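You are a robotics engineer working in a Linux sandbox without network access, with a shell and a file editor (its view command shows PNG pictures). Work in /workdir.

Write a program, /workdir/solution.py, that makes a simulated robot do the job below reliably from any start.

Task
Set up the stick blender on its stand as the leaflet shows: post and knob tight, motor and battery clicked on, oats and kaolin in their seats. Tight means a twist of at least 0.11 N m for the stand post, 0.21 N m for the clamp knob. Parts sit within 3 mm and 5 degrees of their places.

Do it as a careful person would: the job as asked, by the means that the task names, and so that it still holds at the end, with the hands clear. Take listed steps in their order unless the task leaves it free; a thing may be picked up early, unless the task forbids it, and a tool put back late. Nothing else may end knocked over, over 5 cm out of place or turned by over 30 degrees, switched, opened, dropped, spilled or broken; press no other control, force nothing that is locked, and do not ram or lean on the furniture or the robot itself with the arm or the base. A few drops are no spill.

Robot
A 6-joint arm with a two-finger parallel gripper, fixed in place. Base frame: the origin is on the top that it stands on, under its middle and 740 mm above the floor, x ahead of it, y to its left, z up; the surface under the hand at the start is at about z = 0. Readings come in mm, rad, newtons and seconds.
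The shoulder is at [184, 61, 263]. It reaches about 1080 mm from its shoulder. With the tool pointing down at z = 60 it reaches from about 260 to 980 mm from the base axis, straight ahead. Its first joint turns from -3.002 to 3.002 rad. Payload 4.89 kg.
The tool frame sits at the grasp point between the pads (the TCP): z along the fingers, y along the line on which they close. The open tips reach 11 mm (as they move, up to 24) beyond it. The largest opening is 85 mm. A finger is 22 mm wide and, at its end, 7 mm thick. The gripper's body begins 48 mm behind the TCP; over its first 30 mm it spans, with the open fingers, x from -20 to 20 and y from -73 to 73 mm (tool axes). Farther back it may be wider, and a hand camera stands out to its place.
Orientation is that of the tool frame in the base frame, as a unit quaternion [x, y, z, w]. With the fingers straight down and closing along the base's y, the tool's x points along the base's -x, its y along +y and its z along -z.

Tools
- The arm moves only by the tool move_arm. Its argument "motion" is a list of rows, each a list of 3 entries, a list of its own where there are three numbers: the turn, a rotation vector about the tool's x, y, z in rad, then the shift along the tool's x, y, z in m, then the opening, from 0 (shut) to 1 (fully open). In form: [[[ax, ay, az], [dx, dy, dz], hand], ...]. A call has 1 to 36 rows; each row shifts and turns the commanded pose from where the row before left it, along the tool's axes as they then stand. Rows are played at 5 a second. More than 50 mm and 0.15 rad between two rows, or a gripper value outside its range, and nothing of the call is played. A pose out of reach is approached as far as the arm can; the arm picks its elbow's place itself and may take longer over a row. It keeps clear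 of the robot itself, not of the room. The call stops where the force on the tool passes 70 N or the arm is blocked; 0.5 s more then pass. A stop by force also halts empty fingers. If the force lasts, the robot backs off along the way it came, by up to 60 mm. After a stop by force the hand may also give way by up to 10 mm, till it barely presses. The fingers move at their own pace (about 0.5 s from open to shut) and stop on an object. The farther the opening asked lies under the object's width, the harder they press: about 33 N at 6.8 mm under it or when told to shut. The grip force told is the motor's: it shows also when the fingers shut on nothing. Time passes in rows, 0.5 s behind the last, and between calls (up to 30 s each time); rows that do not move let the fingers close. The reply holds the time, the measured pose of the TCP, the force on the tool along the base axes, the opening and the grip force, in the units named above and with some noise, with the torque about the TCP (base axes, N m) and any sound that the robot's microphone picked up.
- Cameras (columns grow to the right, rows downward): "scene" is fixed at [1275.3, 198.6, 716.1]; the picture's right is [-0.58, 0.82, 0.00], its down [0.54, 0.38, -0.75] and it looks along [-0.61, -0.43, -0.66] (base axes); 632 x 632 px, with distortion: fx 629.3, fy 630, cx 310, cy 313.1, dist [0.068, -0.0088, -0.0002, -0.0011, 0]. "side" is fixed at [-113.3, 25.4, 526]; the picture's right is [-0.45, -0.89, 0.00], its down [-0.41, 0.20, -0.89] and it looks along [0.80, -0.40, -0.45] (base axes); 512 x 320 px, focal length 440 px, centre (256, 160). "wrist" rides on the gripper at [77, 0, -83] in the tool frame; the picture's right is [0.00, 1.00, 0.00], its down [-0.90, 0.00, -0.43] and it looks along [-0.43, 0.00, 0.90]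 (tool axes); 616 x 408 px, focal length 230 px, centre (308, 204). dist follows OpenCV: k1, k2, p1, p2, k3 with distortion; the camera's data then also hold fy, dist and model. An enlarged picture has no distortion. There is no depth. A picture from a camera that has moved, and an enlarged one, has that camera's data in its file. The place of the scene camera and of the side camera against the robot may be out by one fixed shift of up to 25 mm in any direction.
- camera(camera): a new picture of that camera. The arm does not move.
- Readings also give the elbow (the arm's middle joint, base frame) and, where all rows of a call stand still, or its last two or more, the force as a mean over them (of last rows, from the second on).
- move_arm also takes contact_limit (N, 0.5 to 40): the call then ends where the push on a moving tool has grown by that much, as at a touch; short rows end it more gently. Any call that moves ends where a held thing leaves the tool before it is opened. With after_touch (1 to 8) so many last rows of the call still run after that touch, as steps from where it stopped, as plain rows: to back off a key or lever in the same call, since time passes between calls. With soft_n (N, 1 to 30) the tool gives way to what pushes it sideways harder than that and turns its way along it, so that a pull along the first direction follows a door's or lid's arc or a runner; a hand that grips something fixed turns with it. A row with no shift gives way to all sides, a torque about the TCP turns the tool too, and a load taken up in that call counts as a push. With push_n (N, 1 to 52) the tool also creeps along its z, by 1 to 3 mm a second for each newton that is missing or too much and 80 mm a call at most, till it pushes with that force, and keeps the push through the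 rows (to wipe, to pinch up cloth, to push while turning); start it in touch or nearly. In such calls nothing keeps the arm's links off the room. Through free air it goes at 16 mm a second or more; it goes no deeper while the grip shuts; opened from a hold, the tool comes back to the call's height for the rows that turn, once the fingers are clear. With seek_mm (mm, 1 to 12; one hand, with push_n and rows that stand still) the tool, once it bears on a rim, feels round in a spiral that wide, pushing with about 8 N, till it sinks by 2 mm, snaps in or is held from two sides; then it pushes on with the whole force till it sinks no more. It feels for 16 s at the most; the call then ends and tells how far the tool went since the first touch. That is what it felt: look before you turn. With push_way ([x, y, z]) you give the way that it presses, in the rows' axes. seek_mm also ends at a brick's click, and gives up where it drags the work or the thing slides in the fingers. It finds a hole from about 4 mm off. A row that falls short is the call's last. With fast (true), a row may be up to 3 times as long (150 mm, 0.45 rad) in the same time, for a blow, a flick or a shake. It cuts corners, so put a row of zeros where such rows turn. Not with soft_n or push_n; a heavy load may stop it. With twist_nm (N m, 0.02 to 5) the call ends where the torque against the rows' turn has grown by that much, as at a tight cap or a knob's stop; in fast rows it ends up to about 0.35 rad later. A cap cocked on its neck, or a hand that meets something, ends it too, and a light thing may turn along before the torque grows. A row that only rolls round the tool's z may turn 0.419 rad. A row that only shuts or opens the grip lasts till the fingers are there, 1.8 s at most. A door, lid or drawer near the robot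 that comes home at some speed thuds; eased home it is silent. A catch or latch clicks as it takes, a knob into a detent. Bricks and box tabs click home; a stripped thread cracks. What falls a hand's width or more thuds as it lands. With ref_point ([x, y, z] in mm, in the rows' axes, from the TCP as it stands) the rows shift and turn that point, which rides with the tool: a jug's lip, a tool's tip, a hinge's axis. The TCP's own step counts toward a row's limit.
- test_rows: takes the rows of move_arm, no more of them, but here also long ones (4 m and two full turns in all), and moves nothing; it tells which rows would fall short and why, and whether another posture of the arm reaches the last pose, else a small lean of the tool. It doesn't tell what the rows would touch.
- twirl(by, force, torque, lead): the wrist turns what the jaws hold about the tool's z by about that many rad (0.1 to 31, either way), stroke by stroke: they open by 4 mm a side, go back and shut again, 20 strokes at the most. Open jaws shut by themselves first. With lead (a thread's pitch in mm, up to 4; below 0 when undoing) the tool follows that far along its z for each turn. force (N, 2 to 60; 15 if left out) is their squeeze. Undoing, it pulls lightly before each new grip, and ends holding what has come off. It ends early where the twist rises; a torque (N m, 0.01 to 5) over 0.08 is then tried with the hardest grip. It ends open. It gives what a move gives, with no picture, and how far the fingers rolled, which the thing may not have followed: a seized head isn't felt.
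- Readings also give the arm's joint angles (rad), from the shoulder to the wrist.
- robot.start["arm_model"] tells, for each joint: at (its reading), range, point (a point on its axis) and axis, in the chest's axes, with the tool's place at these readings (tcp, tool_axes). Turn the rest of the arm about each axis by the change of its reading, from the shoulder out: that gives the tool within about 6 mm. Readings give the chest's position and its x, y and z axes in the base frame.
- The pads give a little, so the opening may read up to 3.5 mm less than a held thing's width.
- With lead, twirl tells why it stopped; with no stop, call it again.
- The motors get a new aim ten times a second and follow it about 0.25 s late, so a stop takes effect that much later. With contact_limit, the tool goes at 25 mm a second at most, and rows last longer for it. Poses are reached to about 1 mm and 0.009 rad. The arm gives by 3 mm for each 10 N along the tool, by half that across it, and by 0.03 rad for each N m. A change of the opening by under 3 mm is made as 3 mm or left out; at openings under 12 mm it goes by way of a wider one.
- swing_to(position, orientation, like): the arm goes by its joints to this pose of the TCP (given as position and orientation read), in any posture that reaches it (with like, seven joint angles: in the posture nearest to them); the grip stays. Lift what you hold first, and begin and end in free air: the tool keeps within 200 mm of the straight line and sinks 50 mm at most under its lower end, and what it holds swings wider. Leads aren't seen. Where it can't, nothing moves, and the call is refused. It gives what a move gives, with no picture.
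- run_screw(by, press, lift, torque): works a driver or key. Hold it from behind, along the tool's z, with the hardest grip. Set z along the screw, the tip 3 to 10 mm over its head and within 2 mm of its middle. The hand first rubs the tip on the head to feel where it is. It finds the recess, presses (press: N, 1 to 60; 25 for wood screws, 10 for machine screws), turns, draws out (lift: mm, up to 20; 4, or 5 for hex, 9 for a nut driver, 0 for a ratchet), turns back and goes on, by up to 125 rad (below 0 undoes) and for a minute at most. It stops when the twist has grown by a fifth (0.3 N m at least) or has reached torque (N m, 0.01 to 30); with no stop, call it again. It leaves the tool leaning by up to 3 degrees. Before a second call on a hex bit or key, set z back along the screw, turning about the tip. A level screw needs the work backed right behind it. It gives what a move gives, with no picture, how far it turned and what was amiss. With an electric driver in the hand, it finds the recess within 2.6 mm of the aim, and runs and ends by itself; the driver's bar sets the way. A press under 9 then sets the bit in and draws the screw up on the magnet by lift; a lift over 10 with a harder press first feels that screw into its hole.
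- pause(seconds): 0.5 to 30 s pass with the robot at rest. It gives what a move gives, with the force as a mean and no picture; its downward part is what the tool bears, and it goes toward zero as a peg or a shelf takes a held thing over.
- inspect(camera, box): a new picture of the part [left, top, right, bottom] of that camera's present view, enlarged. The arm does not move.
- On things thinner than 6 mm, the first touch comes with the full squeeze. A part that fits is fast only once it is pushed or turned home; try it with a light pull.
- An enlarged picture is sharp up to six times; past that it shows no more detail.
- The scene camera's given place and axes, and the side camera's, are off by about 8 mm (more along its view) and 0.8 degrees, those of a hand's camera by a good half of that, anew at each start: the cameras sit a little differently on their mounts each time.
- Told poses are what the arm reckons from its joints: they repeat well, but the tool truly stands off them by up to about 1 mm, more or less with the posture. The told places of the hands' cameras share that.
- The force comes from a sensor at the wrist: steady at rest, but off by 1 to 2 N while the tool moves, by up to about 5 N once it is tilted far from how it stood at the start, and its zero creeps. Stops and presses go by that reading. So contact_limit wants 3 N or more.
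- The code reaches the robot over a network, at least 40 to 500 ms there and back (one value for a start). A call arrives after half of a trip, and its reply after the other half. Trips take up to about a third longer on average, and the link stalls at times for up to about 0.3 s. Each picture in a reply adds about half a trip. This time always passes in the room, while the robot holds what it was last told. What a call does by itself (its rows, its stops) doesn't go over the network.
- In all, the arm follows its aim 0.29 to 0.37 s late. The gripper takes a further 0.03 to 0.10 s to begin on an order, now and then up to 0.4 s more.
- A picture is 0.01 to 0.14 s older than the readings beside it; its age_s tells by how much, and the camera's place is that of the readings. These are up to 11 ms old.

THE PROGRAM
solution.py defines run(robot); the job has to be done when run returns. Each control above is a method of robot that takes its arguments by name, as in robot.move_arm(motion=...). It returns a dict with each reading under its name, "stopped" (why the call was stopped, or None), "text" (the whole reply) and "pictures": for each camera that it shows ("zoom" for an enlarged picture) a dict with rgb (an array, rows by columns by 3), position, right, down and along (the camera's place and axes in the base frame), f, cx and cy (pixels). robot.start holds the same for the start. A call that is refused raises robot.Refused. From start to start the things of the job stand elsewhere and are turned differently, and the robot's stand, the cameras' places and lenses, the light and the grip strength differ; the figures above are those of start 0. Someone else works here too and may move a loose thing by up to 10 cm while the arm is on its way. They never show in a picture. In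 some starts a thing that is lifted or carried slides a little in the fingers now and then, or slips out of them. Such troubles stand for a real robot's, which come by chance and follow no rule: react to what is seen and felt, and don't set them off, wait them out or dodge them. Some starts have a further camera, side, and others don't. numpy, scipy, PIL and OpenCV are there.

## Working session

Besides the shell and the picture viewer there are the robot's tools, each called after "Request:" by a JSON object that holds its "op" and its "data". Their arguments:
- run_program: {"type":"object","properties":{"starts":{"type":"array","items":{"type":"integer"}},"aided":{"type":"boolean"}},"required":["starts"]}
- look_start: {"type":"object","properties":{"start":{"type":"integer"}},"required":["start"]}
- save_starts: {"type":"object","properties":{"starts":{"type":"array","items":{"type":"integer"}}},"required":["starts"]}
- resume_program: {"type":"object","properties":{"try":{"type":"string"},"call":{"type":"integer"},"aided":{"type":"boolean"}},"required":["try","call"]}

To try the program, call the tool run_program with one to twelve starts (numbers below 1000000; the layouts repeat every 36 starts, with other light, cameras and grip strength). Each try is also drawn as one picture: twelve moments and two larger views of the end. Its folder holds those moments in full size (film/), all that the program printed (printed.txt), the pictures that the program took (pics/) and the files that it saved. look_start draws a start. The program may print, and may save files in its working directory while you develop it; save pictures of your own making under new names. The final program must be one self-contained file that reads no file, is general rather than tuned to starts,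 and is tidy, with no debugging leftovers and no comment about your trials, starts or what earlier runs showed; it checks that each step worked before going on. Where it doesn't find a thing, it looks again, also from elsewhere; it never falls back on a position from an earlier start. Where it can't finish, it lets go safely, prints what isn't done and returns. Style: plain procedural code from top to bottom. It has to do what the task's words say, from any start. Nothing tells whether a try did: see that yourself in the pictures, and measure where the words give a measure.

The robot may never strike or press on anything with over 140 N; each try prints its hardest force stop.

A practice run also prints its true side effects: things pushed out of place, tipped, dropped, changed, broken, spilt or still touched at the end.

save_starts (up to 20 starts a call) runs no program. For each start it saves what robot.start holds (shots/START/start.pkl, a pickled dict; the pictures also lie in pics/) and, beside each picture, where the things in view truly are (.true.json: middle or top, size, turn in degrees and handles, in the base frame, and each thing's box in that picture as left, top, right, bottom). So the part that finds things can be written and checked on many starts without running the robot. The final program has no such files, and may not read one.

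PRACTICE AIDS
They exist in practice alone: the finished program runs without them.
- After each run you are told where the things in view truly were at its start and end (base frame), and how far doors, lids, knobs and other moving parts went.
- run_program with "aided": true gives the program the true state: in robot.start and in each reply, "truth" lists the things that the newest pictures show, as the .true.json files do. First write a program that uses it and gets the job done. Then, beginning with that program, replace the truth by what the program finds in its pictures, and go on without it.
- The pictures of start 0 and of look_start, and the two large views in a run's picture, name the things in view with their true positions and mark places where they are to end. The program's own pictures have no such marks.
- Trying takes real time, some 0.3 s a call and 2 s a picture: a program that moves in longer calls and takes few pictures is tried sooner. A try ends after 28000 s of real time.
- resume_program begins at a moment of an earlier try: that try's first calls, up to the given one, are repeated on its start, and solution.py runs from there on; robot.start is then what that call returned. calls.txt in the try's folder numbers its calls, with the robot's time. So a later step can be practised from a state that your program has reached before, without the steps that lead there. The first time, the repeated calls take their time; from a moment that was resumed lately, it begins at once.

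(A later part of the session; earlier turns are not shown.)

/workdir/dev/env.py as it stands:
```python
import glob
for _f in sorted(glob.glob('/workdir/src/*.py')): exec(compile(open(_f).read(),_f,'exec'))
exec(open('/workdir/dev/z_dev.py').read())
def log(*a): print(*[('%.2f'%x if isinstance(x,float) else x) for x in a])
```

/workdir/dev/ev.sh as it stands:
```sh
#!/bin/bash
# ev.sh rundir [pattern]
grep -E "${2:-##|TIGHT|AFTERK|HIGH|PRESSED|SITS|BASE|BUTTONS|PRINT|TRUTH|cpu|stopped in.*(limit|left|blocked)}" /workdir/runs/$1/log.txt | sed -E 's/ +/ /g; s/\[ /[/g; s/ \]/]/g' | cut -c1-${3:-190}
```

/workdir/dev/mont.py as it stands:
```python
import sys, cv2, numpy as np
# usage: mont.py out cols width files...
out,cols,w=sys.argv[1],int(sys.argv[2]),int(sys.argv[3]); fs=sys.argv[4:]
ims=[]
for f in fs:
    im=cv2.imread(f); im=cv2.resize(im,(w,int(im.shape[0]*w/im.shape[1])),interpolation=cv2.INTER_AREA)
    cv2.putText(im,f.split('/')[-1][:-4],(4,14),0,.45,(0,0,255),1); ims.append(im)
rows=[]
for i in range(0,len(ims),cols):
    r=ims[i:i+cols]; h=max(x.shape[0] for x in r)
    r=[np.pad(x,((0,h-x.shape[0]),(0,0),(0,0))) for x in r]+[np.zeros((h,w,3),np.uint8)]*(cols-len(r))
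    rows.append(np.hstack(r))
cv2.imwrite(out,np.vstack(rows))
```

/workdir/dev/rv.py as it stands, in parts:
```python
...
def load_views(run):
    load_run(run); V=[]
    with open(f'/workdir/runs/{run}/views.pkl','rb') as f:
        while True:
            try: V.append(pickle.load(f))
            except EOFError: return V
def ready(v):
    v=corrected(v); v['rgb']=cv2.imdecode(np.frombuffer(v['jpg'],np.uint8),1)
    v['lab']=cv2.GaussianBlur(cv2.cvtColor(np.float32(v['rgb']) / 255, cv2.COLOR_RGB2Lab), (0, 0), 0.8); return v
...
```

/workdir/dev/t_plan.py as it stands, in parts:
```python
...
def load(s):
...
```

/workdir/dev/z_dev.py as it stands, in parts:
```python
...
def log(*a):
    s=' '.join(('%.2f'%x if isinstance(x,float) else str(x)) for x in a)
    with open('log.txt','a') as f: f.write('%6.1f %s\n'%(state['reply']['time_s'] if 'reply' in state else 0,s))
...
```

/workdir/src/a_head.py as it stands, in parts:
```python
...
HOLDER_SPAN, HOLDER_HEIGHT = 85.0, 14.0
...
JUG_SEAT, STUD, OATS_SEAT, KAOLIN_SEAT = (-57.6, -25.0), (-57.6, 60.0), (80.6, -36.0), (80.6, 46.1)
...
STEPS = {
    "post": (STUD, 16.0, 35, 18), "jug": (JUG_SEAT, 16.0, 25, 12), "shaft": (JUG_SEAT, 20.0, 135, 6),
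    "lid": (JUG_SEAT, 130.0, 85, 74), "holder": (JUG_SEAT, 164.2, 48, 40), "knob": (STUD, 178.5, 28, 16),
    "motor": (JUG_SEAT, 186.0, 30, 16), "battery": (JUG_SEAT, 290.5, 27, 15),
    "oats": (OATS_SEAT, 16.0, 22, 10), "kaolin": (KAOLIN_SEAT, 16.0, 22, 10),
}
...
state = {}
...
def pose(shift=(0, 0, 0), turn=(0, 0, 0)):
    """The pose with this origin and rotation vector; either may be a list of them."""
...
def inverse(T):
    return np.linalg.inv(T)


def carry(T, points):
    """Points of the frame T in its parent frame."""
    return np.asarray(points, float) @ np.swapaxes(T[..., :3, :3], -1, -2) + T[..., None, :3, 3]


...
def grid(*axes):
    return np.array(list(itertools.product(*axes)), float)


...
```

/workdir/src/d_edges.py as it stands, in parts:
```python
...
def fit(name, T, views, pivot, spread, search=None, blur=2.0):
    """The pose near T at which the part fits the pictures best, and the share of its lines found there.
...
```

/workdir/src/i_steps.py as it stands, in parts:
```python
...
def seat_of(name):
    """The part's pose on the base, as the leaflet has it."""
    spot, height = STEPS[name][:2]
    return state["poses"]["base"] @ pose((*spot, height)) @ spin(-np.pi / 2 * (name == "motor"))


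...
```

```bash
cd /workdir; for s in 51 9 40; do echo "== $s"; dev/ev.sh 021_start$s "##|BASE|PRINT|TRUTH|HIGH|left the tool" 150; done
```

```text
== 51
 108.5 ## do_step post
 159.9 TRUTH post [249. -438. 13. -143. 92.] -> [249. -438. 53. -160. 92.]
 189.3 HIGH post 0.01
 227.2 TRUTH post [319. -400. 88. 60. 0.] -> [319. -400. 127. 60. 0.]
 258.2 HIGH post 3.24
 273.9 TRUTH post [320. -636. 108. 61. 0.] -> [320. -636. 104. -136. 0.]
 420.9 ## do_step jug
 457.2 TRUTH jug [354. -850. 60. 137. 0.] -> [355. -849. 99. 137. 2.]
 496.3 HIGH jug 0.63
 508.8 ## do_step shaft
 550.9 TRUTH shaft [490. -601. 90. 172. 0.] -> [490. -601. 130. 172. 0.]
 584.1 HIGH shaft 0.62
 597.7 ## do_step lid
 638.8 TRUTH lid [38. -543. 17. 139. 0.] -> [38. -543. 52. 139. 0.]
 670.1 PRINT the base is not to be found; trying again
 670.1 ## recover lid
 734.7 HIGH lid 0.48
 747.4 ## do_step holder
 785.8 TRUTH holder [144. -488. 7. -139. 0.] -> [144. -488. 47. -139. 0.]
 821.9 HIGH holder 0.14
 835.4 ## do_step knob
 874.7 TRUTH knob [406. -472. 11. 53. 0.] -> [405. -472. 51. 53. 0.]
 904.1 HIGH knob 7.59
 919.7 TRUTH knob [320. -636. 196. 39. 0.] -> [320. -636. 193. -157. 0.]
 988.0 TRUTH knob [320. -636. 193. -157. 0.] -> [320. -636. 190. 7. 0.]
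1144.3 ## do_step motor
1187.4 TRUTH motor [398. -679. 23. -164. 90.] -> [398. -680. 63. 111. 90.]
1190.9 PRINT there is no free way for the arm; trying again
1190.9 ## recover motor
1199.0 ## put_aside
1199.0 PRINT there is no free way for the arm; trying again
1199.0 ## recover motor
1204.9 ## put_aside
1204.9 PRINT there is no free way for the arm; trying again
1204.9 ## recover motor
1210.6 ## put_aside
1210.6 PRINT there is no free way for the arm; trying again
1210.6 ## recover motor
1216.5 ## put_aside
1216.5 PRINT there is no free way for the arm; trying again
1216.5 ## recover motor
1221.8 ## put_aside
1221.8 PRINT there is no free way for the arm; trying again
1221.8 ## recover motor
1227.9 PRINT Stopped: the motor could not be put on
1227.9 ## put_aside
1227.9 PRINT there is no free way for the arm
1227.9 PRINT Not quite in place: shaft
1227.9 PRINT Not done: motor, battery, oats, kaolin
== 9
 142.4 ## do_step post
 201.7 TRUTH post [241. -313. 13. -74. 92.] -> [241. -313. 53. -52. 92.]
 248.0 HIGH post -0.52
 293.1 TRUTH post [501. 41. 88. -121. 0.] -> [500. 41. 127. -121. 0.]
 327.5 HIGH post 3.56
 344.7 TRUTH post [576. -195. 108. -147. 0.] -> [576. -195. 104. 15. 0.]
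 500.6 ## do_step jug
 543.3 TRUTH jug [866. -323. 60. 71. 0.] -> [864. -322. 99. 70. 2.]
 586.4 HIGH jug 0.04
 601.0 ## do_step shaft
 647.1 TRUTH shaft [856. -168. 90. -178. 0.] -> [856. -167. 130. -178. 0.]
 689.7 HIGH shaft 0.54
 706.6 ## do_step lid
 743.7 TRUTH lid [430. -363. 17. 180. 0.] -> [429. -363. 57. 180. 0.]
 787.5 HIGH lid 0.54
 820.1 ## do_step holder
 864.9 TRUTH holder [405. -235. 7. 96. 0.] -> [404. -234. 47. 96. 0.]
 904.4 HIGH holder 0.07
 919.2 ## do_step knob
 966.1 TRUTH knob [491. -87. 11. -130. 0.] -> [491. -88. 50. -130. 0.]
1000.0 HIGH knob 7.27
1017.2 TRUTH knob [576. -194. 196. -156. 0.] -> [576. -194. 193. 7. 0.]
1097.3 TRUTH knob [576. -194. 193. 7. 0.] -> [576. -194. 190. 171. 0.]
1175.6 TRUTH shaft [583. -280. 110. 156. 0.] -> [586. -279. 110. 157. 0.]
1175.6 TRUTH lid [583. -281. 147. -161. 0.] -> [586. -280. 147. -161. 0.]
1256.5 ## do_step motor
1300.7 TRUTH motor [731. -59. 23. 152. 90.] -> [731. -60. 62. 45. 90.]
1328.0 HIGH motor -0.19
1405.2 TRUTH motor [720. -40. 58. -59. 0.] -> [720. -40. 98. -59. 0.]
1439.7 HIGH motor 9.33
1496.3 ## do_step battery
1538.1 TRUTH battery [598. -111. 22. 115. 0.] -> [599. -111. 61. 115. 0.]
1573.7 HIGH battery 6.28
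1625.8 ## do_step oats
1669.8 TRUTH oats [325. -465. 28. -85. 0.] -> [325. -465. 67. -85. 0.]
1704.3 HIGH oats 2.70
1707.7 TRUTH oats [721. -281. 46. -171. 6.] -> [720. -280. 44. -172. 0.]
1723.1 ## do_step kaolin
1765.8 TRUTH kaolin [345. -139. 28. 99. 0.] -> [345. -139. 68. 99. 0.]
1769.4 ## put_aside
1795.4 HIGH kaolin 1.28
1836.7 TRUTH kaolin [681. -41. 28. 128. 2.] -> [681. -40. 68. 128. 0.]
1840.3 ## put_aside
1865.3 HIGH kaolin 1.62
1865.3 TRUTH kaolin [681. -41. 29. 129. 3.] -> [681. -41. 28. 129. 0.]
1907.4 TRUTH kaolin [681. -41. 28. 129. 0.] -> [681. -41. 67. 129. 0.]
1911.0 ## put_aside
1935.5 HIGH kaolin 1.15
1976.6 TRUTH kaolin [681. -41. 28. 129. 2.] -> [682. -41. 68. 129. 0.]
1980.2 ## put_aside
2005.1 HIGH kaolin 1.78
2005.1 TRUTH kaolin [680. -41. 29. 128. 3.] -> [681. -41. 28. 128. 0.]
2012.3 PRINT there is no way to put the kaolin on; trying again
2012.3 ## recover kaolin
2047.9 TRUTH kaolin [681. -41. 28. 128. 0.] -> [681. -41. 67. 128. 0.]
2051.6 ## put_aside
2076.2 HIGH kaolin 1.03
2116.8 TRUTH kaolin [680. -40. 28. 128. 2.] -> [680. -40. 67. 127. 0.]
2149.4 HIGH kaolin 4.05
2178.6 PRINT The blender is set up.
== 40
 135.1 ## do_step post
 174.1 TRUTH post [304. -464. 13. 145. 92.] -> [304. -464. 52. 145. 92.]
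 207.9 HIGH post -0.36
 249.4 TRUTH post [659. -58. 88. -92. 0.] -> [659. -59. 128. -92. 0.]
 277.9 HIGH post 3.48
 293.5 TRUTH post [696. -228. 108. -110. 0.] -> [696. -228. 104. 53. 0.]
 421.1 ## do_step jug
 461.7 TRUTH jug [859. -326. 60. -164. 0.] -> [858. -323. 98. -162. 2.]
 495.9 HIGH jug 0.30
 509.0 ## do_step shaft
 547.5 TRUTH shaft [807. -128. 90. -157. 0.] -> [808. -126. 110. -159. 2.]
 585.6 HIGH shaft 0.55
 599.3 ## do_step lid
 641.9 TRUTH lid [417. -412. 17. -178. 0.] -> [417. -411. 57. -178. 0.]
 682.8 HIGH lid 0.47
 696.6 ## do_step holder
 739.8 TRUTH holder [454. -304. 7. 94. 0.] -> [453. -304. 47. 94. 0.]
 778.1 HIGH holder 10.04
 800.9 ## do_step knob
 836.9 TRUTH knob [523. -106. 11. -22. 0.] -> [443. -118. 11. -18. 0.]
 857.9 PRINT the fingers missed the knob; trying again
 857.9 ## recover knob
 865.9 ## search_for knob
 931.4 TRUTH knob [443. -118. 11. -18. 0.] -> [442. -119. 51. -18. 0.]
 964.0 HIGH knob 7.50
 973.8 TRUTH knob [695. -228. 196. -6. 0.] -> [696. -228. 193. 158. 0.]
1053.8 TRUTH knob [696. -228. 193. 158. 0.] -> [696. -228. 190. -38. 0.]
1198.0 ## do_step motor
1234.1 TRUTH motor [947. -76. 23. -151. 90.] -> [947. -75. 62. -57. 90.]
1237.5 PRINT there is no free way for the arm; trying again
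1237.5 ## recover motor
1243.7 ## put_aside
1243.7 PRINT there is no free way for the arm; trying again
1243.7 ## recover motor
1250.5 ## put_aside
1250.5 PRINT there is no free way for the arm; trying again
1250.5 ## recover motor
1259.0 ## put_aside
1259.0 PRINT there is no free way for the arm; trying again
1259.0 ## recover motor
1267.2 ## put_aside
1267.2 PRINT there is no free way for the arm; trying again
1267.2 ## recover motor
1273.0 ## put_aside
1273.0 PRINT there is no free way for the arm; trying again
1273.0 ## recover motor
1278.5 PRINT Stopped: the motor could not be put on
1278.5 ## put_aside
1278.5 PRINT there is no free way for the arm
1278.5 PRINT Not done: motor, battery, oats, kaolin
```

```bash
cd /workdir; cat dev/rv.py dev/t_lay.py | head -60; sed -n '/^def fit/,$p' src/d_edges.py
```

```text
exec(open('/workdir/dev/env.py').read())
import json,os
def load_run(run):
    d=f'/workdir/runs/{run}/'
    st=pickle.load(open(d+'state.pkl','rb')); state.clear(); state.update(st); state['reply']={'time_s':0,'grip_width':30}; state['held']=None; state['unknown']=False
    times={int(l.split()[0]):float(l.split()[1]) for l in open(d+'calls.txt') if l[0].isdigit()}
    P=[]
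    for f in sorted(glob.glob(d+'pics/*.json')):
        n=int(os.path.basename(f).split('_')[0])
        if n and 'true' not in f: P.append((times.get(n,0),f))
    return sorted(P)
def load_view(f,width=30):
    p=json.load(open(f)); p['rgb']=cv2.imread(f[:-5]+'.png')[:,:,::-1].copy()
    view=as_view(p); turned=view['axes']@CAMERA_AXES.T
    view["tool"] = pose(view["at"] - state["told_shift"] - turned @ CAMERA_AT, Rotation.from_matrix(turned).as_rotvec())
    balls = tool_balls(width); balls = balls[(balls[:, 2] > -80) & (balls[:, 0] < 30)]
    view["fingers"] = np.c_[carry(view["tool"], balls[:, :3]), balls[:, 3]]; view['held']=None
    return corrected(view)
def load_views(run):
    load_run(run); V=[]
    with open(f'/workdir/runs/{run}/views.pkl','rb') as f:
        while True:
            try: V.append(pickle.load(f))
            except EOFError: return V
def ready(v):
    v=corrected(v); v['rgb']=cv2.imdecode(np.frombuffer(v['jpg'],np.uint8),1)
    v['lab']=cv2.GaussianBlur(cv2.cvtColor(np.float32(v['rgb']) / 255, cv2.COLOR_RGB2Lab), (0, 0), 0.8); return v
def truth_pose(n,t):
    inv={v:k for k,v in SH.items()}; T=tpose({'name':inv[n],'centre':t[:3],'yaw':t[3],'tilt':t[4]})
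    if t[4]<45: T[2,3]=t[2]-{'base':15,'holder':7}.get(n,HEIGHTS[n]/2)
    return T
exec(open('/workdir/dev/rv.py').read())
def things(s):
    seen={}
    for f in sorted(glob.glob(f'/workdir/shots/{s}/pics/*.true.json')):
        for t in json.load(open(f))['things']: seen[t['name']]=t
    return seen
if __name__=='__main__':
  for s in range(24):
    seen=things(s); b=seen['blender stand base']; B=tpose(b); stud=carry(B,[(*STUD,0)])[0]
    print(s,'stud %.0f'%np.linalg.norm(stud[:2]-SHOULDER[:2]),[(n[:4],*map(int,t['centre'][:2]),int(t['yaw'])) for n,t in seen.items() if 'leaflet' in n],[n for n in seen if n not in SH and 'block' not in n and 'wedge' not in n and 'leaflet' not in n], set(SH)-set(seen) or '')
  for r in (1,4,5,6,7,15):
    load_run('017_start%d'%r); T,h=state['table']; print(r,T[:2,3],np.degrees(heading(T)).round(1),h,[(*L[:2,3].round(),np.degrees(heading(L)).round()) for L in state['leaflets']].__repr__().replace('np.float64',''))
def fit(name, T, views, pivot, spread, search=None, blur=2.0):
    """The pose near T at which the part fits the pictures best, and the share of its lines found there.

    The pose may shift and turn in the frame pivot by about spread (x, y, z and the three turns).
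    search lists such changes to be tried first.
    """
    spread = np.asarray(spread, float)
    free = spread > 0
    part = inverse(pivot) @ T

    def placed(change):
        return pivot @ pose(change[..., :3], change[..., 3:]) @ part

    def misfit(values, matches):
        trial = np.zeros(6)
        trial[free] = values
        T = placed(trial)
        gaps = [((pixels(view, carry(T, points)) - uv) * across).sum(1) * clear
                for view, points, uv, across, clear in matches]
        return np.concatenate(gaps + [np.repeat(0.08 * values / spread[free], 12)])

    starts = [(np.zeros(6), min(blur, 1.2) if search is not None else blur)]
    if search is not None:
        score = np.zeros(len(search))
        for view in views:
            points, tangents = visible_lines(name, T, view)
            thin = max(1, len(points) // 160)
            if len(points) > 10:
                score += thin * edge_scores(view, points[::thin], tangents[::thin], placed(search), blur)
        marks = carry(placed(search), [(0, 0, 0), (0, 0, HEIGHTS[name]), (HEIGHTS[name] / 2, 0, 0)])
        for _ in range(3):
            best = score.argmax()
            starts.append((search[best].copy(), blur))
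            score[np.linalg.norm(marks - marks[best], axis=2).max(1) < 2.2 * blur] = -1
    results = [(0.0, 0.0, T)]
    for change, leeway in starts:
        for reach in (1.5 * leeway, leeway, 1.2, 0.8):
            matches = []
            for view in views:
                points, tangents = visible_lines(name, placed(change), view)
                if len(points) > 10:
                    now = placed(change)
                    matches.append((view, points) + nearest_edges(view, carry(now, points), tangents @ now[:3, :3].T, reach))
            if not matches:
                break
            change[free] = least_squares(misfit, change[free], loss="cauchy", f_scale=0.3 * reach, args=(matches,),
                                         x_scale=np.array([1, 1, 1, 0.01, 0.01, 0.01])[free], max_nfev=6).x
        else:
            found = []
            for view, points, uv, across, clear in matches:
                gap = ((pixels(view, carry(placed(change), points)) - uv) * across).sum(1)
                found.append(clear * np.exp(-(gap / (0.45 + 0.5 * np.linalg.norm(across[0]))) ** 2))
            found = np.concatenate(found)
            share = found.sum() / (len(found) + 15)
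            results.append((share - 0.004 * np.sum((change[free] / spread[free]) ** 2) ** 0.5, share, placed(change)))
    _, share, T = max(results, key=lambda result: result[0])
    if name == "jug" and search is not None:
        return fit(name, jug_turned(T, views), views, pivot, spread, blur=1.0)
    return T, share
```

```bash
cd /workdir; awk '$1>=825 && $1<=866' runs/021_start40/log.txt | sed -E 's/ +/ /g' | cut -c1-170 | head -30; echo; awk '$1>=640 && $1<=735' runs/021_start51/log.txt | grep -E "fit|BASE|PRINT" | sed -E 's/ +/ /g' | cut -c1-150; grep SITS runs/021_start51/log.txt | grep shaft | sed -E 's/ +/ /g' | cut -c1-170
```

```text
 826.0 travel<approach [ 522.6 -107. 101.5] F [-0.34, -1.04, 0.59] T [0.11, -0.08, 0.02] w 59.70 
 826.0 fit on_table knob share 0.67 at [ 523.04 -106.78 0. ] moved [-0.19 0.23 0. ] turn [0. 0. 0.]
 829.4 move<approach [ 522.6 -107. 101.5] F [-0.6, -0.9, 0.9] T [0.12, -0.07, 0.02] w 59.70 
 833.0 move<approach [ 522.8 -106.7 58.5] F [-0.55, -0.81, 0.99] T [0.11, -0.08, 0.02] w 59.70 
 833.0 fit on_table knob share 0.66 at [ 522.98 -107.3 0. ] moved [-0.06 -0.52 0. ] turn [0. 0. 0.]
 836.9 move<settle [ 522.1 -107. 58.8] F [0.04, -1.03, 0.89] T [0.13, -0.03, 0.01] w 59.70 
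 836.9 TRUTH knob [ 523. -106. 11. -22. 0.] -> [ 443. -118. 11. -18. 0.]
 839.0 move<settle [ 523.3 -107.5 57.6] F [-0.45, -1.38, 0.64] T [0.19, -0.06, 0.02] w 59.70 
 841.1 move<settle [ 523.3 -107.5 57.6] F [-0.46, -1.44, 0.67] T [0.2, -0.05, 0.02] w 59.70 
 843.2 move<settle [ 521.9 -107.2 58.7] F [-0.01, -1.56, 0.93] T [0.26, 0.0, 0.01] w 59.70 
 843.2 SETTLE left [ 0.84 -0.69 -0.7 ] [2.61 1.08 0.49] aim [-0.1 0.23 0. ] [-0. 0. -0.]
 846.8 move<grasp [ 522.2 -107.4 26. ] F [-0.34, -0.98, 0.65] T [0.12, -0.06, 0.02] w 59.70 
 848.7 set_opening<grasp [ 522.2 -107.4 26. ] F [-0.38, -0.96, 0.72] T [0.12, -0.04, 0.02] w 41.70 
 851.0 set_opening<grasp [ 522.1 -107.4 26. ] F [-0.39, -0.96, 0.72] T [0.12, -0.05, 0.01] w 21.60 
 853.1 set_opening<let_go [ 522.1 -107.5 26. ] F [-0.39, -0.99, 0.68] T [0.15, -0.03, 0.02] w 43.50 
 855.0 set_opening<let_go [ 522.2 -107.4 26. ] F [-0.37, -1.02, 0.71] T [0.18, -0.03, 0.02] w 59.70 
 857.9 move<let_go [ 522.4 -107.4 101.6] F [0.31, -1.13, 0.13] T [0.17, 0.1, -0.01] w 59.70 
 857.9 PRINT the fingers missed the knob; trying again
 857.9 ## recover knob
 860.4 recover<h [ 522.5 -107.4 101.6] F [0.54, -1.26, -0.14] T [0.16, 0.09, -0.01] w 59.70 
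 860.4 plan knob pick [ 522.98 -107.3 26. ] [ 0. -0. -1.] place [ 695.3 -228.76 204.5 ] [ 0. -0. -1.] 0.59
 863.0 set_opening<approach [ 522.5 -107.4 101.6] F [0.54, -1.29, -0.11] T [0.19, 0.1, -0.01] w 59.70 
 865.9 travel<approach [ 523. -106.7 100.8] F [0.25, -1.29, 0.68] T [0.15, 0.01, 0.01] w 59.70 
 865.9 fit on_table knob share 0.11 at [524.97 -93.99 0. ] moved [ 1.99 13.31 0. ] turn [0. 0. 0.]
 865.9 ## search_for knob

 642.2 fit in_hand lid share 0.80 at [ 38.75 -543.26 35.33] moved [-0.17 0.2 -4.03] turn [ 0. 0. -0.]
 642.2 fit in_hand lid share 0.80 at [ 38.69 -543.29 35.34] moved [-0.23 0.16 -4.02] turn [0.04 0.1 0. ]
 650.7 fit in_hand lid share 0.81 at [ 258.75 -575.96 215.7 ] moved [ 0. -0.08 -0.06] turn [-0. 0. -0.]
 650.7 fit in_hand lid share 0.81 at [ 258.73 -575.94 215.71] moved [-0.02 -0.07 -0.05] turn [0.09 0.01 0. ]
 650.7 fit on_table base share 0.18 at [ 238.51 -641. 0. ] moved [ 0.92 -6.13 0. ] turn [ 0. 0. -2.97]
 670.1 fit on_table base share 0.24 at [ 237.52 -634.29 0. ] moved [-0.07 0.57 0. ] turn [ 0. 0. -0.06]
 670.1 fit on_table base share 0.16 at [ 124.34 -636.18 0. ] moved [-11.25 -7.32 0. ] turn [ 0. 0. -0.8]
 670.1 fit on_table base share 0.16 at [ 215.94 -590.29 0. ] moved [12.35 -9.42 0. ] turn [ 0. 0. -12.45]
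 670.1 fit on_table base share 0.15 at [ 195.11 -533.96 0. ] moved [-0.48 14.91 0. ] turn [ 0. 0. -12.6]
 670.1 fit on_table base share 0.28 at [ 237.6 -634.27 0. ] moved [0.08 0.03 0. ] turn [ 0. 0. -0.09]
 670.1 PRINT the base is not to be found; trying again
 697.5 fit in_hand lid share 0.78 at [ 326.11 -457.32 251.95] moved [ 0.01 -0.11 -0.11] turn [-0. -0. -0.]
 697.5 fit in_hand lid share 0.78 at [ 326.11 -457.36 251.96] moved [ 0.01 -0.16 -0.1 ] turn [-0.16 -0.01 0.01]
 704.9 fit in_hand lid share 0.46 at [ 260.24 -574.78 213.45] moved [-0.01 1.34 -1.31] turn [0. 0. 0.]
 704.9 fit in_hand lid share 0.81 at [ 260.25 -573.66 213.04] moved [-0.01 2.46 -1.71] turn [2.98 0.02 0.02]
 704.9 fit on_table base share 0.53 at [ 238.01 -635.95 0. ] moved [ 0.42 -1.09 0. ] turn [ 0. 0. -0.3]
 597.7 SITS shaft True [-0.42 -1.36 -0.5 ] [ 0.05 0.2 105. ] pose [ 259.22 -574.93 19.5 ] truth [ 259. -575. 110. 143. 0.]
 597.7 SITS shaft True [-0.42 -1.36 -0.5 ] [ 0.05 0.2 105. ] pose [ 259.22 -574.93 19.5 ] truth [ 259. -575. 110. 143. 0.]
1227.9 SITS shaft False [ 2.24 -4.98 -1.17] [ -1.65 0.48 105. ] pose [ 254.78 -574.31 18.83] truth [ 259. -575. 110. 143. 0.]
```

```bash
cd /workdir; ls runs/021_start40/ | grep -i knob; ls runs/021_start51 | grep base | tr '\n' ' '
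```

```text
f004_knob_confirm.jpg
f070_knob_on_table.jpg
f071_knob_on_table.jpg
f072_knob_on_table.jpg
f073_knob_confirm.jpg
f074_knob_confirm.jpg
f075_knob_on_table.jpg
f076_knob_on_table.jpg
f077_knob_in_hand.jpg
f078_knob_in_hand.jpg
f079_knob_in_hand.jpg
f080_knob_in_hand.jpg
f083_knob_measure.jpg
f001_base_on_table.jpg f024_base_on_table.jpg f025_base_on_table.jpg f037_base_on_table.jpg f038_base_on_table.jpg f047_base_on_table.jpg f048_base_on_table.jpg f056_base_on_table.jpg f057_base_on_table.jpg f058_base_on_table.jpg f059_base_on_table.jpg f060_base_on_table.jpg f061_base_on_table.jpg f066_base_on_table.jpg f067_base_on_table.jpg f076_base_on_table.jpg f077_base_on_table.jpg f086_base_on_table.jpg f087_base_on_table.jpg 
```

```bash
cd /workdir/runs/021_start51; python3 ../../dev/mont.py /tmp/m.png 2 616 f056_base_on_table.jpg f057_base_on_table.jpg f061_base_on_table.jpg f066_base_on_table.jpg; cd /workdir; grep -h "on_table base" runs/021_start*/log.txt | awk '{for(i=1;i<=NF;i++) if($i=="share") printf "%s ", $(i+1)}'
```

```text
0.40 0.79 0.71 0.63 0.58 0.64 0.65 0.64 0.75 0.71 0.77 0.67 0.75 0.72 0.40 0.83 0.76 0.61 0.61 0.63 0.65 0.58 0.72 0.81 0.75 0.78 0.73 0.80 0.72 0.67 0.68 0.61 0.75 0.80 0.78 0.69 0.40 0.44 0.85 0.82 0.67 0.65 0.69 0.66 0.80 0.81 0.81 0.71 0.79 0.78 0.80 0.73 0.83 0.75 0.72 0.74 0.70 0.64 0.39 0.38 0.80 0.73 0.57 0.68 0.58 0.66 0.74 0.80 0.80 0.40 0.66 0.76 0.52 0.55 0.57 0.51 0.67 0.66 0.74 0.71 0.70 0.67 0.71 0.58 0.67 0.50 0.51 0.57 0.58 0.56 0.46 0.83 0.68 0.62 0.66 0.62 0.63 0.51 0.57 0.79 0.67 0.75 0.65 0.41 0.40 0.74 0.62 0.54 0.49 0.44 0.49 0.18 0.24 0.16 0.16 0.15 0.28 0.53 0.59 0.71 0.55 0.67 0.55 0.42 0.91 0.87 0.68 0.69 0.64 0.63 0.69 0.75 0.81 0.80 0.79 0.81 0.77 0.76 0.76 0.74 0.78 0.75 0.75 0.66 0.71 0.39 0.68 0.61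 0.53 0.54 0.54 0.50 0.60 0.48 0.48 0.79 0.56 0.66 0.58 0.70 0.45 0.42 0.44 0.66 0.40 0.37 0.39 0.57 0.50 0.56 0.52 
```

View /tmp/m.png

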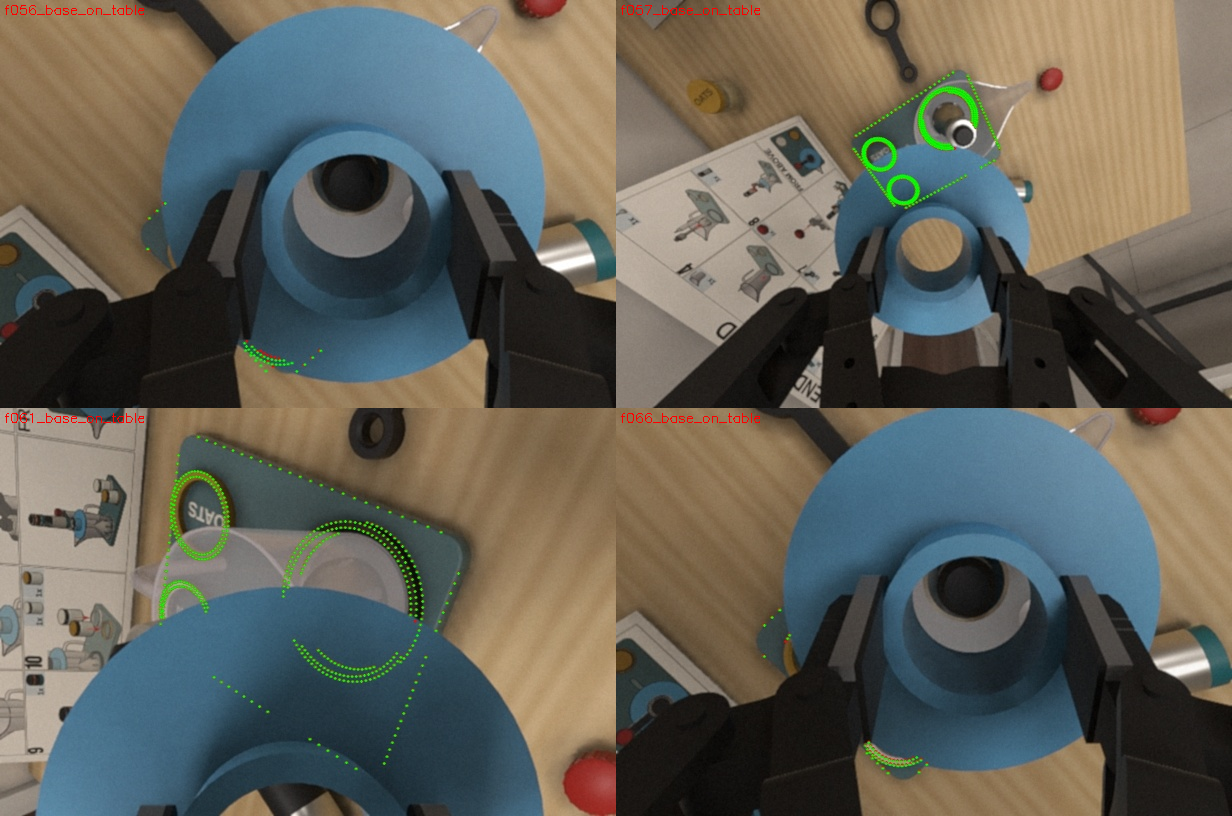

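```bash
cd /workdir; python3 - <<'E'
import re,glob
import numpy as np
for f in sorted(glob.glob('runs/0[12]*/log.txt')):
    for l in open(f):
        if ' TRUTH ' in l:
            m=re.findall(r'\[([^\]]*)\]',l); a,b=[np.array(x.split(),float) for x in m[:2]]
            if abs(a[2]-b[2])<2 and np.hypot(*(a[:2]-b[:2]))>8 or 'base' in l: print(f.split('/')[1],re.sub(' +',' ',l.strip())[:110])
E
grep -h "left the tool" runs/0[12]*/log.txt | wc -l; grep -l "left the tool" runs/0[12]*/log.txt; awk '$1>=1723 && $1<=1800' runs/021_start9/log.txt | grep -E "plan|fit" | sed -E 's/ +/ /g' | cut -c1-170
```

```text
016_start0 322.4 TRUTH jug [ 942. -369. 60. 103. 0.] -> [ 894. -349. 60. 102. 0.]
016_start1 245.1 TRUTH base [ 805. -249. 15. 95. 0.] -> [ 805. -248. 15. 95. 0.]
017_start6 607.1 TRUTH base [ 788. -305. 15. 92. 0.] -> [ 769. -319. 33. 91. 9.]
017_start6 609.1 TRUTH base [ 769. -319. 33. 91. 9.] -> [ 769. -313. 30. 89. 8.]
017_start6 612.3 TRUTH base [ 769. -313. 30. 89. 8.] -> [ 780. -313. 15. 95. 0.]
021_start11 795.6 TRUTH holder [ 340. -240. 7. 31. 0.] -> [ 362. -296. 7. 32. 0.]
021_start40 836.9 TRUTH knob [ 523. -106. 11. -22. 0.] -> [ 443. -118. 11. -18. 0.]
6
runs/016_start2/log.txt
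runs/017_start6/log.txt
runs/021_start11/log.txt
runs/021_start16/log.txt
1723.1 fit on_table base share 0.50 at [ 637.67 -249.33 0. ] moved [-0.15 1.39 0. ] turn [0. 0. 0.16]
1723.1 fit measure oats share 0.71 at [ 721.33 -280.78 14.71] moved [ 0.68 0.45 -1.29] turn [-0.9 -1.13 0. ]
1723.1 plan kaolin pick [ 346.84 -140.04 38.6 ] [-0.35 0.35 -0.87] place [ 716.12 -198.18 54.6 ] [-0.33 -0.38 -0.87] 1.43
1738.4 fit on_table kaolin share 0.72 at [ 345.8 -138.74 0. ] moved [0.02 0.23 0. ] turn [0. 0. 0.]
1746.3 fit on_table kaolin share 0.71 at [ 345.78 -138.92 0. ] moved [-0.02 -0.18 0. ] turn [0. 0. 0.]
1769.4 fit in_hand kaolin share 0.69 at [ 345.64 -138.9 40.35] moved [-0.58 0.58 0.38] turn [-0. -0. -0.]
1769.4 fit in_hand kaolin share 0.74 at [ 344.25 -137.57 40.86] moved [-1.97 1.91 0.89] turn [ 1.54 1.55 -0.01]
1777.8 fit in_hand kaolin share 0.73 at [680.62 -41.96 39.61] moved [-0.02 0.01 0.01] turn [-0. 0. 0.]
1777.8 fit in_hand kaolin share 0.74 at [680.69 -41.97 39.61] moved [0.05 0. 0.01] turn [-0.02 -0.08 -0. ]
```

```bash
cd /workdir; for r in 016_start2 017_start6 021_start11 021_start16 021_start13; do echo "== $r"; grep -n -E "left the tool|slipped" runs/$r/log.txt | cut -d: -f1 | while read n; do sed -n "$((n-8)),$((n+4))p" runs/$r/log.txt | grep -E "TRUTH|left the|slipped|grasp|hover|lower" | sed -E 's/ +/ /g; s/F \[[^]]*\] T \[[^]]*\]//' | cut -c1-150; echo -; done; done
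```

```text
== 016_start2
 167.8 move<grasp [750.4 -0.8 92.5]  w 47.70 
 172.1 move<grasp [789.9 -1.8 28.7]  w 47.70 
 173.4 set_opening<grasp [789.8 -1.9 28.6]  w 29.40 
 175.1 set_opening<grasp [789.9 -1.9 28.7]  w 21.80 
 176.8 move<grasp [789.8 -1.4 68.4]  w 9.60 stopped in row 6: the held thing left the tool; the commanded pose is now t 
 176.8 PRINT the post slipped in the fingers; trying again
-
 167.8 move<grasp [750.4 -0.8 92.5]  w 47.70 
 172.1 move<grasp [789.9 -1.8 28.7]  w 47.70 
 173.4 set_opening<grasp [789.8 -1.9 28.6]  w 29.40 
 175.1 set_opening<grasp [789.9 -1.9 28.7]  w 21.80 
 176.8 move<grasp [789.8 -1.4 68.4]  w 9.60 stopped in row 6: the held thing left the tool; the commanded pose is now t 
 176.8 PRINT the post slipped in the fingers; trying again
-
 894.4 move<grasp [ 750.8 -126.4 77.7]  w 73.00 
 898.7 move<grasp [ 704.8 -100.2 24.5]  w 73.00 
 900.0 set_opening<grasp [ 704.8 -100.2 24.5]  w 53.80 
 901.8 set_opening<grasp [ 704.9 -100.1 24.7]  w 45.10 
 903.9 move<grasp [ 704.7 -100.4 64.7]  w 45.10 
 910.0 travel<hover [699.3 -99. 277.3]  w 33.60 stopped in row 20: the held thing left the tool; the commanded pose is now heard: thud
-
== 017_start6
 200.2 move<grasp [ 479.7 -259.7 135.7]  w 48.00 
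 201.5 set_opening<grasp [ 479.7 -259.8 135.8]  w 30.00 
 203.2 set_opening<grasp [ 479.7 -259.7 135.9]  w 21.60 
 205.9 move<grasp [ 479.3 -259.5 175.8]  w 14.00 
 205.9 PRINT the post slipped in the fingers; trying again
-
 609.1 TRUTH base [ 769. -319. 33. 91. 9.] -> [ 769. -313. 30. 89. 8.]
 612.3 travel<hover [ 725.7 -359.8 188.2]  w 24.40 
 612.3 TRUTH base [ 769. -313. 30. 89. 8.] -> [ 780. -313. 15. 95. 0.]
 618.1 travel<go_to_see [ 760. -321.5 312.5]  w 10.00 stopped in row 4: the held thing left the tool; the commanded pose is now t 
-
== 021_start11
1318.7 move<grasp [ 740.9 -115.4 33.8]  w 72.40 
1320.7 set_opening<grasp [ 740.9 -115.4 33.8]  w 54.40 
1323.1 set_opening<grasp [ 740.8 -115.3 33.9]  w 45.90 
1323.1 TRUTH motor [ 745. -117. 23. -23. 90.] -> [ 744. -116. 63. 64. 90.]
1326.7 move<grasp [ 740.6 -115.2 73.4]  w 45.90 
1335.8 travel<hover [ 510.3 -379.7 184.9]  w 34.30 stopped in row 24: the held thing left the tool; the commanded pose is now heard: thud
-
== 021_start16
 212.6 move<grasp [803.7 -78.7 25.1]  w 48.00 
 214.7 set_opening<grasp [803.7 -78.6 25.2]  w 30.00 
 217.2 set_opening<grasp [803.7 -78.6 25.2]  w 22.00 
 217.2 TRUTH post [803. -87. 13. 86. 92.] -> [803. -87. 54. 85. 92.]
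 221.3 move<grasp [803.6 -78.8 65.7]  w 22.00 
 230.9 travel<hover [669.3 39.7 294.5]  w 10.00 stopped in row 26: the held thing left the tool; the commanded pose is now heard: thud
-
1059.4 move<lower [ 810.6 -339.2 241.4]  w 18.00 
1061.5 move<lower [ 810.7 -339.7 233.3]  w 18.00 
1075.7 move<lower [ 811. -341.1 204.8]  w 5.20 stopped in row 17: the held thing left the tool; the commanded pose is now 
-
== 021_start13
 243.0 move<grasp [699. 61.2 135.6]  w 48.00 
 245.3 set_opening<grasp [699. 61.2 135.6]  w 30.10 
 247.6 set_opening<grasp [698.9 61.1 135.6]  w 22.10 
 251.1 move<grasp [699. 60.9 175.1]  w 13.40 
 251.1 PRINT the post slipped in the fingers; trying again
-
```

```bash
cd /workdir; ls runs/021_start9 | grep -v jpg; cat > dev/fin.py <<'E'
# fin.py RUN... : end offsets from the dev log's last truth
exec(open('/workdir/dev/rv.py').read())
import sys
for run in sys.argv[1:]:
    st=pickle.load(open(f'/workdir/runs/{run}/state.pkl','rb')); tr=st['truth']; b=tr['base']; B=pose((*b[:2],0),(0,0,np.radians(b[3]))); out=[]
    for n in st['done']:
        t=tr[n]; want={'jug':(-57.6-4.5,-25),'holder':(-57.6,-25+37.25)}.get(n,STEPS[n][0]); o=carry(inverse(B),[t[:3]])[0][:2]-want
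        out.append('%s %.1f,%.1f'%(n[:3],*o)+(' y%d'%((t[3]-b[3]+180)%360-180) if n in('jug','holder','motor') else '')+(' t%d'%t[4] if t[4] else ''))
    print(run,' | '.join(out))
E
python3 dev/fin.py 021_start{8,9,11,13,17,10,40,51}; grep -h -A1 "grasp \[" runs/021_start9/log.txt | grep "move<grasp" | sed -E 's/ +/ /g' | cut -c1-120 | sed -n '1,8p'
```

```text
calls.txt
film
film.png
log.txt
pics
printed.txt
solution.py
state.pkl
views.pkl
021_start8 pos 0.6,0.0 | jug -0.9,0.0 y0 | sha -1.4,0.0 | lid -0.4,1.0 | hol -0.4,0.8 y-1 | kno 0.6,0.0 | mot -1.4,0.0 y1 | bat -1.4,0.0 | oat 0.4,-1.0 | kao 0.4,-0.1
021_start9 pos 0.7,0.1 | jug 2.1,-0.9 y0 | sha 2.6,-1.2 | lid 2.6,-1.2 | hol 1.3,-0.3 y1 | kno 0.7,0.1 | mot 2.6,-1.2 y1 | bat 2.6,-1.2 | oat 0.1,0.3 | kao 0.7,-1.7
021_start11 pos 0.7,0.1 | jug -1.3,0.3 y-1 | sha 0.2,-0.0 | lid 0.2,-0.0 | hol 0.2,-0.2 y0 | kno 0.7,0.1 | mot 0.2,-0.0 y0 | bat 0.2,-0.0 | oat -1.4,-1.2 | kao -0.1,-1.2
021_start13 pos 1.1,1.2 | jug -0.7,0.1 y0 | sha -0.1,0.3 | lid 1.1,-0.4 | hol -0.1,0.2 y-1 | kno 1.1,1.2 | mot -0.1,0.3 y-3 | bat -0.1,0.3 | oat 0.6,-0.4 | kao 0.9,-1.0
021_start17 pos 0.5,1.0 | jug -1.5,-0.1 y0 | sha -1.0,-0.0 | lid -1.0,-1.0 | hol -0.6,-0.3 y-1 | kno 0.5,1.0 | mot -1.0,-0.0 y-2 | bat -1.0,-0.0 | oat 0.1,-0.6 | kao 0.6,-0.7
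021_start10 pos 0.5,0.0 | jug -1.0,-2.2 y0 | sha 0.4,-0.0 | lid 0.5,-1.0 | hol 0.1,-0.2 y0 | kno 0.5,0.0
021_start40 pos 0.4,0.1 | jug 1.3,-0.2 y1 | sha 0.8,-0.0 | lid 1.8,1.0 | hol -0.1,-0.3 y0 | kno 0.4,0.1
021_start51 pos 0.7,0.4 | jug -1.3,-0.1 y0 | sha -0.8,-0.9 | lid -0.8,0.6 | hol -0.2,0.1 y-1 | kno 0.7,0.4
 196.7 move<grasp [ 241.2 -313.9 27.7] F [-0.45, 0.58, 0.23] T [-0.11, -0.1, 0.01] w 48.00 
 205.6 move<grasp [ 241.3 -313.8 67.6] F [-1.03, 0.75, -2.16] T [-0.09, -0.14, -0.06] w 22.00 
 288.4 move<grasp [500.8 40.9 136.1] F [0.24, 0.14, 0.33] T [-0.02, 0.05, 0.01] w 48.00 
 296.7 move<grasp [500.5 40.7 175.3] F [0.1, 0.08, -2.1] T [-0.06, 0.03, -0.03] w 22.00 
 538.9 move<grasp [ 840.8 -274.5 114.5] F [0.26, -0.24, 0.24] T [0.03, 0.07, 0.03] w 30.00 
 547.0 move<grasp [ 840.3 -274.4 155. ] F [0.24, -0.06, -0.82] T [0.05, 0.07, -0.01] w 5.60 
 642.5 move<grasp [ 856. -166.7 156.2] F [0.37, 0.07, 0.38] T [-0.06, 0.07, 0.02] w 60.00 
 650.8 move<grasp [ 855.9 -166.5 196. ] F [0.48, 0.05, -2.28] T [-0.01, 0.13, 0.0] w 34.00 
```

```bash
cd /workdir; awk '$1>=1000 && $1<=1257' runs/021_start9/log.txt | grep -vE "settle|SETTLE|fit" | sed -E 's/ +/ /g; s/F \[[^]]*\] //' | cut -c1-175 | head -50
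```

```text
1000.0 move<lower [ 576.2 -194.3 211.3] T [-0.01, -0.03, 0.02] w 32.40 stopped in row 11: the force on the tool changed by as much as was asked; t 
1000.0 HIGH knob 7.27
1002.2 set_opening<screw_on [ 576.3 -194.3 211.3] T [-0.01, 0.04, 0.03] w 45.60 
1004.0 move<screw_on [ 575.7 -195.4 211.9] T [-0.08, 0.02, 0.01] w 45.60 
1006.0 set_opening<screw_on [ 575.8 -195.3 212.1] T [-0.08, 0.02, 0.01] w 45.60 
1008.0 screw_on<put_on [ 575.8 -195.3 212.1] T [-0.07, 0.04, 0.03] w 45.60 
1017.2 TRUTH knob [ 576. -194. 196. -156. 0.] -> [ 576. -194. 193. 7. 0.]
1083.9 screw_on<put_on [ 576.2 -194.2 208. ] T [-0.02, 0.0, 0.01] w 48.40 fingers rolled: 16.005 | strokes: 7
1086.1 set_opening<screw_on [ 576.2 -194.2 208. ] T [-0.01, -0.04, 0.0] w 45.60 
1087.9 screw_on<put_on [ 576.3 -194.6 208. ] T [0.0, -0.03, -0.02] w 45.60 
1097.3 TRUTH knob [ 576. -194. 193. 7. 0.] -> [ 576. -194. 190. 171. 0.]
1162.6 screw_on<put_on [ 576.1 -194.5 204.1] T [-0.08, -0.03, 0.02] w 48.40 fingers rolled: 16.005 | strokes: 7
1165.0 set_opening<screw_on [ 576.1 -194.5 204.1] T [-0.12, -0.01, 0.01] w 45.60 
1166.8 screw_on<put_on [ 576.2 -194.7 204. ] T [-0.09, 0.02, 0.01] w 45.60 
1175.6 TRUTH shaft [ 583. -280. 110. 156. 0.] -> [ 586. -279. 110. 157. 0.]
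1175.6 TRUTH lid [ 583. -281. 147. -161. 0.] -> [ 586. -280. 147. -161. 0.]
1214.0 screw_on<put_on [ 576.1 -193.7 203. ] T [-0.07, 0.03, 0.0] w 48.40 the twist at the wrist rose to the torque asked for fingers rolled: 5.288 | strokes: 5
1216.1 set_opening<screw_on [ 576.1 -193.8 203. ] T [-0.06, -0.01, 0.0] w 45.20 
1219.9 screw_on<put_on [ 576.4 -194.3 204.2] T [-0.11, 0.0, 0.0] w 45.20 
1231.0 set_opening<tighten [ 576.3 -194.6 204. ] T [-0.04, 0.01, 0.0] w 41.20 
1233.0 set_opening<tighten [ 576.3 -194.6 204. ] T [-0.02, 0.02, 0.0] w 41.20 
1235.1 set_opening<tighten [ 576.3 -194.6 204. ] T [0.0, 0.02, 0.0] w 41.20 
1237.6 set_opening<tighten [ 576.3 -194.4 204.1] T [-0.01, 0.03, 0.01] w 32.80 
1240.0 move<tighten [ 576.3 -194.3 204.1] T [-0.05, 0.0, 0.27] w 32.80 
1242.3 move<tighten [ 576.2 -194.3 204.1] T [-0.07, -0.01, 0.32] w 32.80 
1242.3 TIGHT knob True truth [ 576. -194. 104. -147. 0.] [ 579. -242. 171. 4. 0.]
1244.6 set_opening<let_go [ 576.3 -194.3 204.1] T [-0.03, -0.05, 0.0] w 44.00 
1246.6 set_opening<let_go [ 576.3 -194.3 204. ] T [-0.05, -0.05, 0.0] w 60.00 
1249.6 move<let_go [ 575.9 -194.3 279.3] T [-0.11, 0.01, 0.0] w 60.00 
1256.5 travel<go_to_see [604.4 -81.4 349.1] T [-0.04, 0.17, -0.07] w 60.00 
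1256.5 SITS knob True [ 0.39 0.51 -1.08] [ -0.18 -0.21 -30. ] pose [ 576.67 -194.19 177.42] truth [ 576. -194. 189. -172. 0.]
1256.5 AFTERKNOB [('holder', array([ 0.58, -0.67])), ('shaft', array([ 4.08, -0.06]))]
1256.5 SITS knob True [ 0.39 0.51 -1.08] [ -0.18 -0.21 -30. ] pose [ 576.67 -194.19 177.42] truth [ 576. -194. 189. -172. 0.]
1256.5 ## do_step motor
1256.5 plan motor None 0.00
1256.5 plan motor pick [737.55 -63.84 25.6 ] [ 0.44 -0.23 -0.87] place [721.3 -42.25 49.5 ] [-0.43 0.75 -0.5 ] 0.45
```

```bash
cd /workdir; cat > dev/t_c.py <<'E'
exec(open('/workdir/dev/rv.py').read())
for run in ['021_start%d'%s for s in (8,9,10,11,13,17,40,51)]:
    V=load_views(run); L=open(f'/workdir/runs/{run}/log.txt').read().split('\n')
    t=lambda k:[float(l.split()[0]) for l in L if k in l][0]
    t0,t1=t('do_step knob'),t('do_step motor')
    pre=[v for v in V if v['t']<=t0][-1]; post=[v for v in V if v['t']<=t1 and v['who']=='inspect_step'][-4:]
    b=pre['truth']['base']; B=pose((*b[:2],0),(0,0,np.radians(b[3]))); f=lambda tr,n:(carry(inverse(B),[tr[n][:3]])[0][:2]-(np.array([-57,-25])+(n=='holder')*np.array([0,37.25]))).round(1)
    state['poses']=dict(post[-1]['poses']); Bm=state['poses']['base']; vs=[ready(v) for v in post[::2]]
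    S=state['poses']['shaft']; S=pose(S[:3,3]); steps=np.linspace(-4,4,9)
    S=pose((*seat_of('shaft')[:3,3],)); U,sh=fit('shaft',S,vs,S@pose((0,0,170)),(3,3,1,0,0,0),grid(steps,steps,[0],[0],[0],[0]),blur=1.5)
    H=seat_of('holder'); W,hs=fit('holder',H,vs,H@pose((0,HOLDER_SPAN,0)),(0.5,0.5,1,0,0,0.05),grid([0],[0],[0],[0],[0],steps/80),blur=1.5)
    print(run,'pre',f(pre['truth'],'shaft'),f(pre['truth'],'holder'),'post',f(post[-1]['truth'],'shaft'),f(post[-1]['truth'],'holder'),'| meas shaft',(carry(inverse(Bm),[U[:3,3]])[0][:2]-JUG_SEAT).round(1),round(sh,2),'holder',(carry(inverse(Bm),[W[:3,3]])[0][:2]-JUG_SEAT).round(1),round(hs,2),'base',(inverse(B)@Bm)[:2,3].round(1))
E
python3 dev/t_c.py
```

```text
021_start8 pre [-1.  0.] [-1.  -0.2] post [-1.  0.] [-1.   0.8] | meas shaft [-1.  -0.5] 0.86 holder [-1.3  0.2] 0.84 base [ 0.7 -0.3]
021_start9 pre [ 0.1 -0.1] [-0.3 -0.2] post [1.2 0.8] [-1.2  0.8] | meas shaft [ 0.9 -0.5] 0.65 holder [ 0.5 -0.3] 0.7 base [-0.2  0.3]
021_start10 pre [-0.2 -0. ] [-0.4 -1.2] post [-0.2 -0. ] [-0.5 -0.2] | meas shaft [ 0.6 -0.3] 0.71 holder [ 0.6 -0.3] 0.75 base [ 0.8 -0.3]
021_start11 pre [-0.4 -0. ] [-0.4 -0.2] post [-0.4 -0. ] [-0.4 -0.2] | meas shaft [ 0.  -0.2] 0.81 holder [-0.4 -0.3] 0.8 base [ 0.3 -0.7]
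021_start13 pre [-0.5 -0.7] [-0.7  0.2] post [0.2 0.5] [-0.7  0.2] | meas shaft [ 0.1 -0.6] 0.74 holder [-0.6 -0.2] 0.77 base [ 0.6 -0.2]
021_start17 pre [-1.6 -0. ] [-1.2 -0.3] post [-1.6 -0. ] [-1.2  0.7] | meas shaft [-0.3  0. ] 0.65 holder [-0.6  0.7] 0.67 base [ 0.3 -0.1]
021_start40 pre [-0.8 -0.1] [ 0.3 -0.2] post [ 0.2 -0. ] [-0.7 -0.3] | meas shaft [0.  0.4] 0.77 holder [-0.7 -0.2] 0.73 base [ 1.3 -0.5]
021_start51 pre [-1.4 -0.9] [-0.8  0.1] post [-1.4 -0.9] [-0.8  0.1] | meas shaft [-0.5 -1.4] 0.66 holder [-0.6 -0.8] 0.73 base [-0.5  0.3]
```

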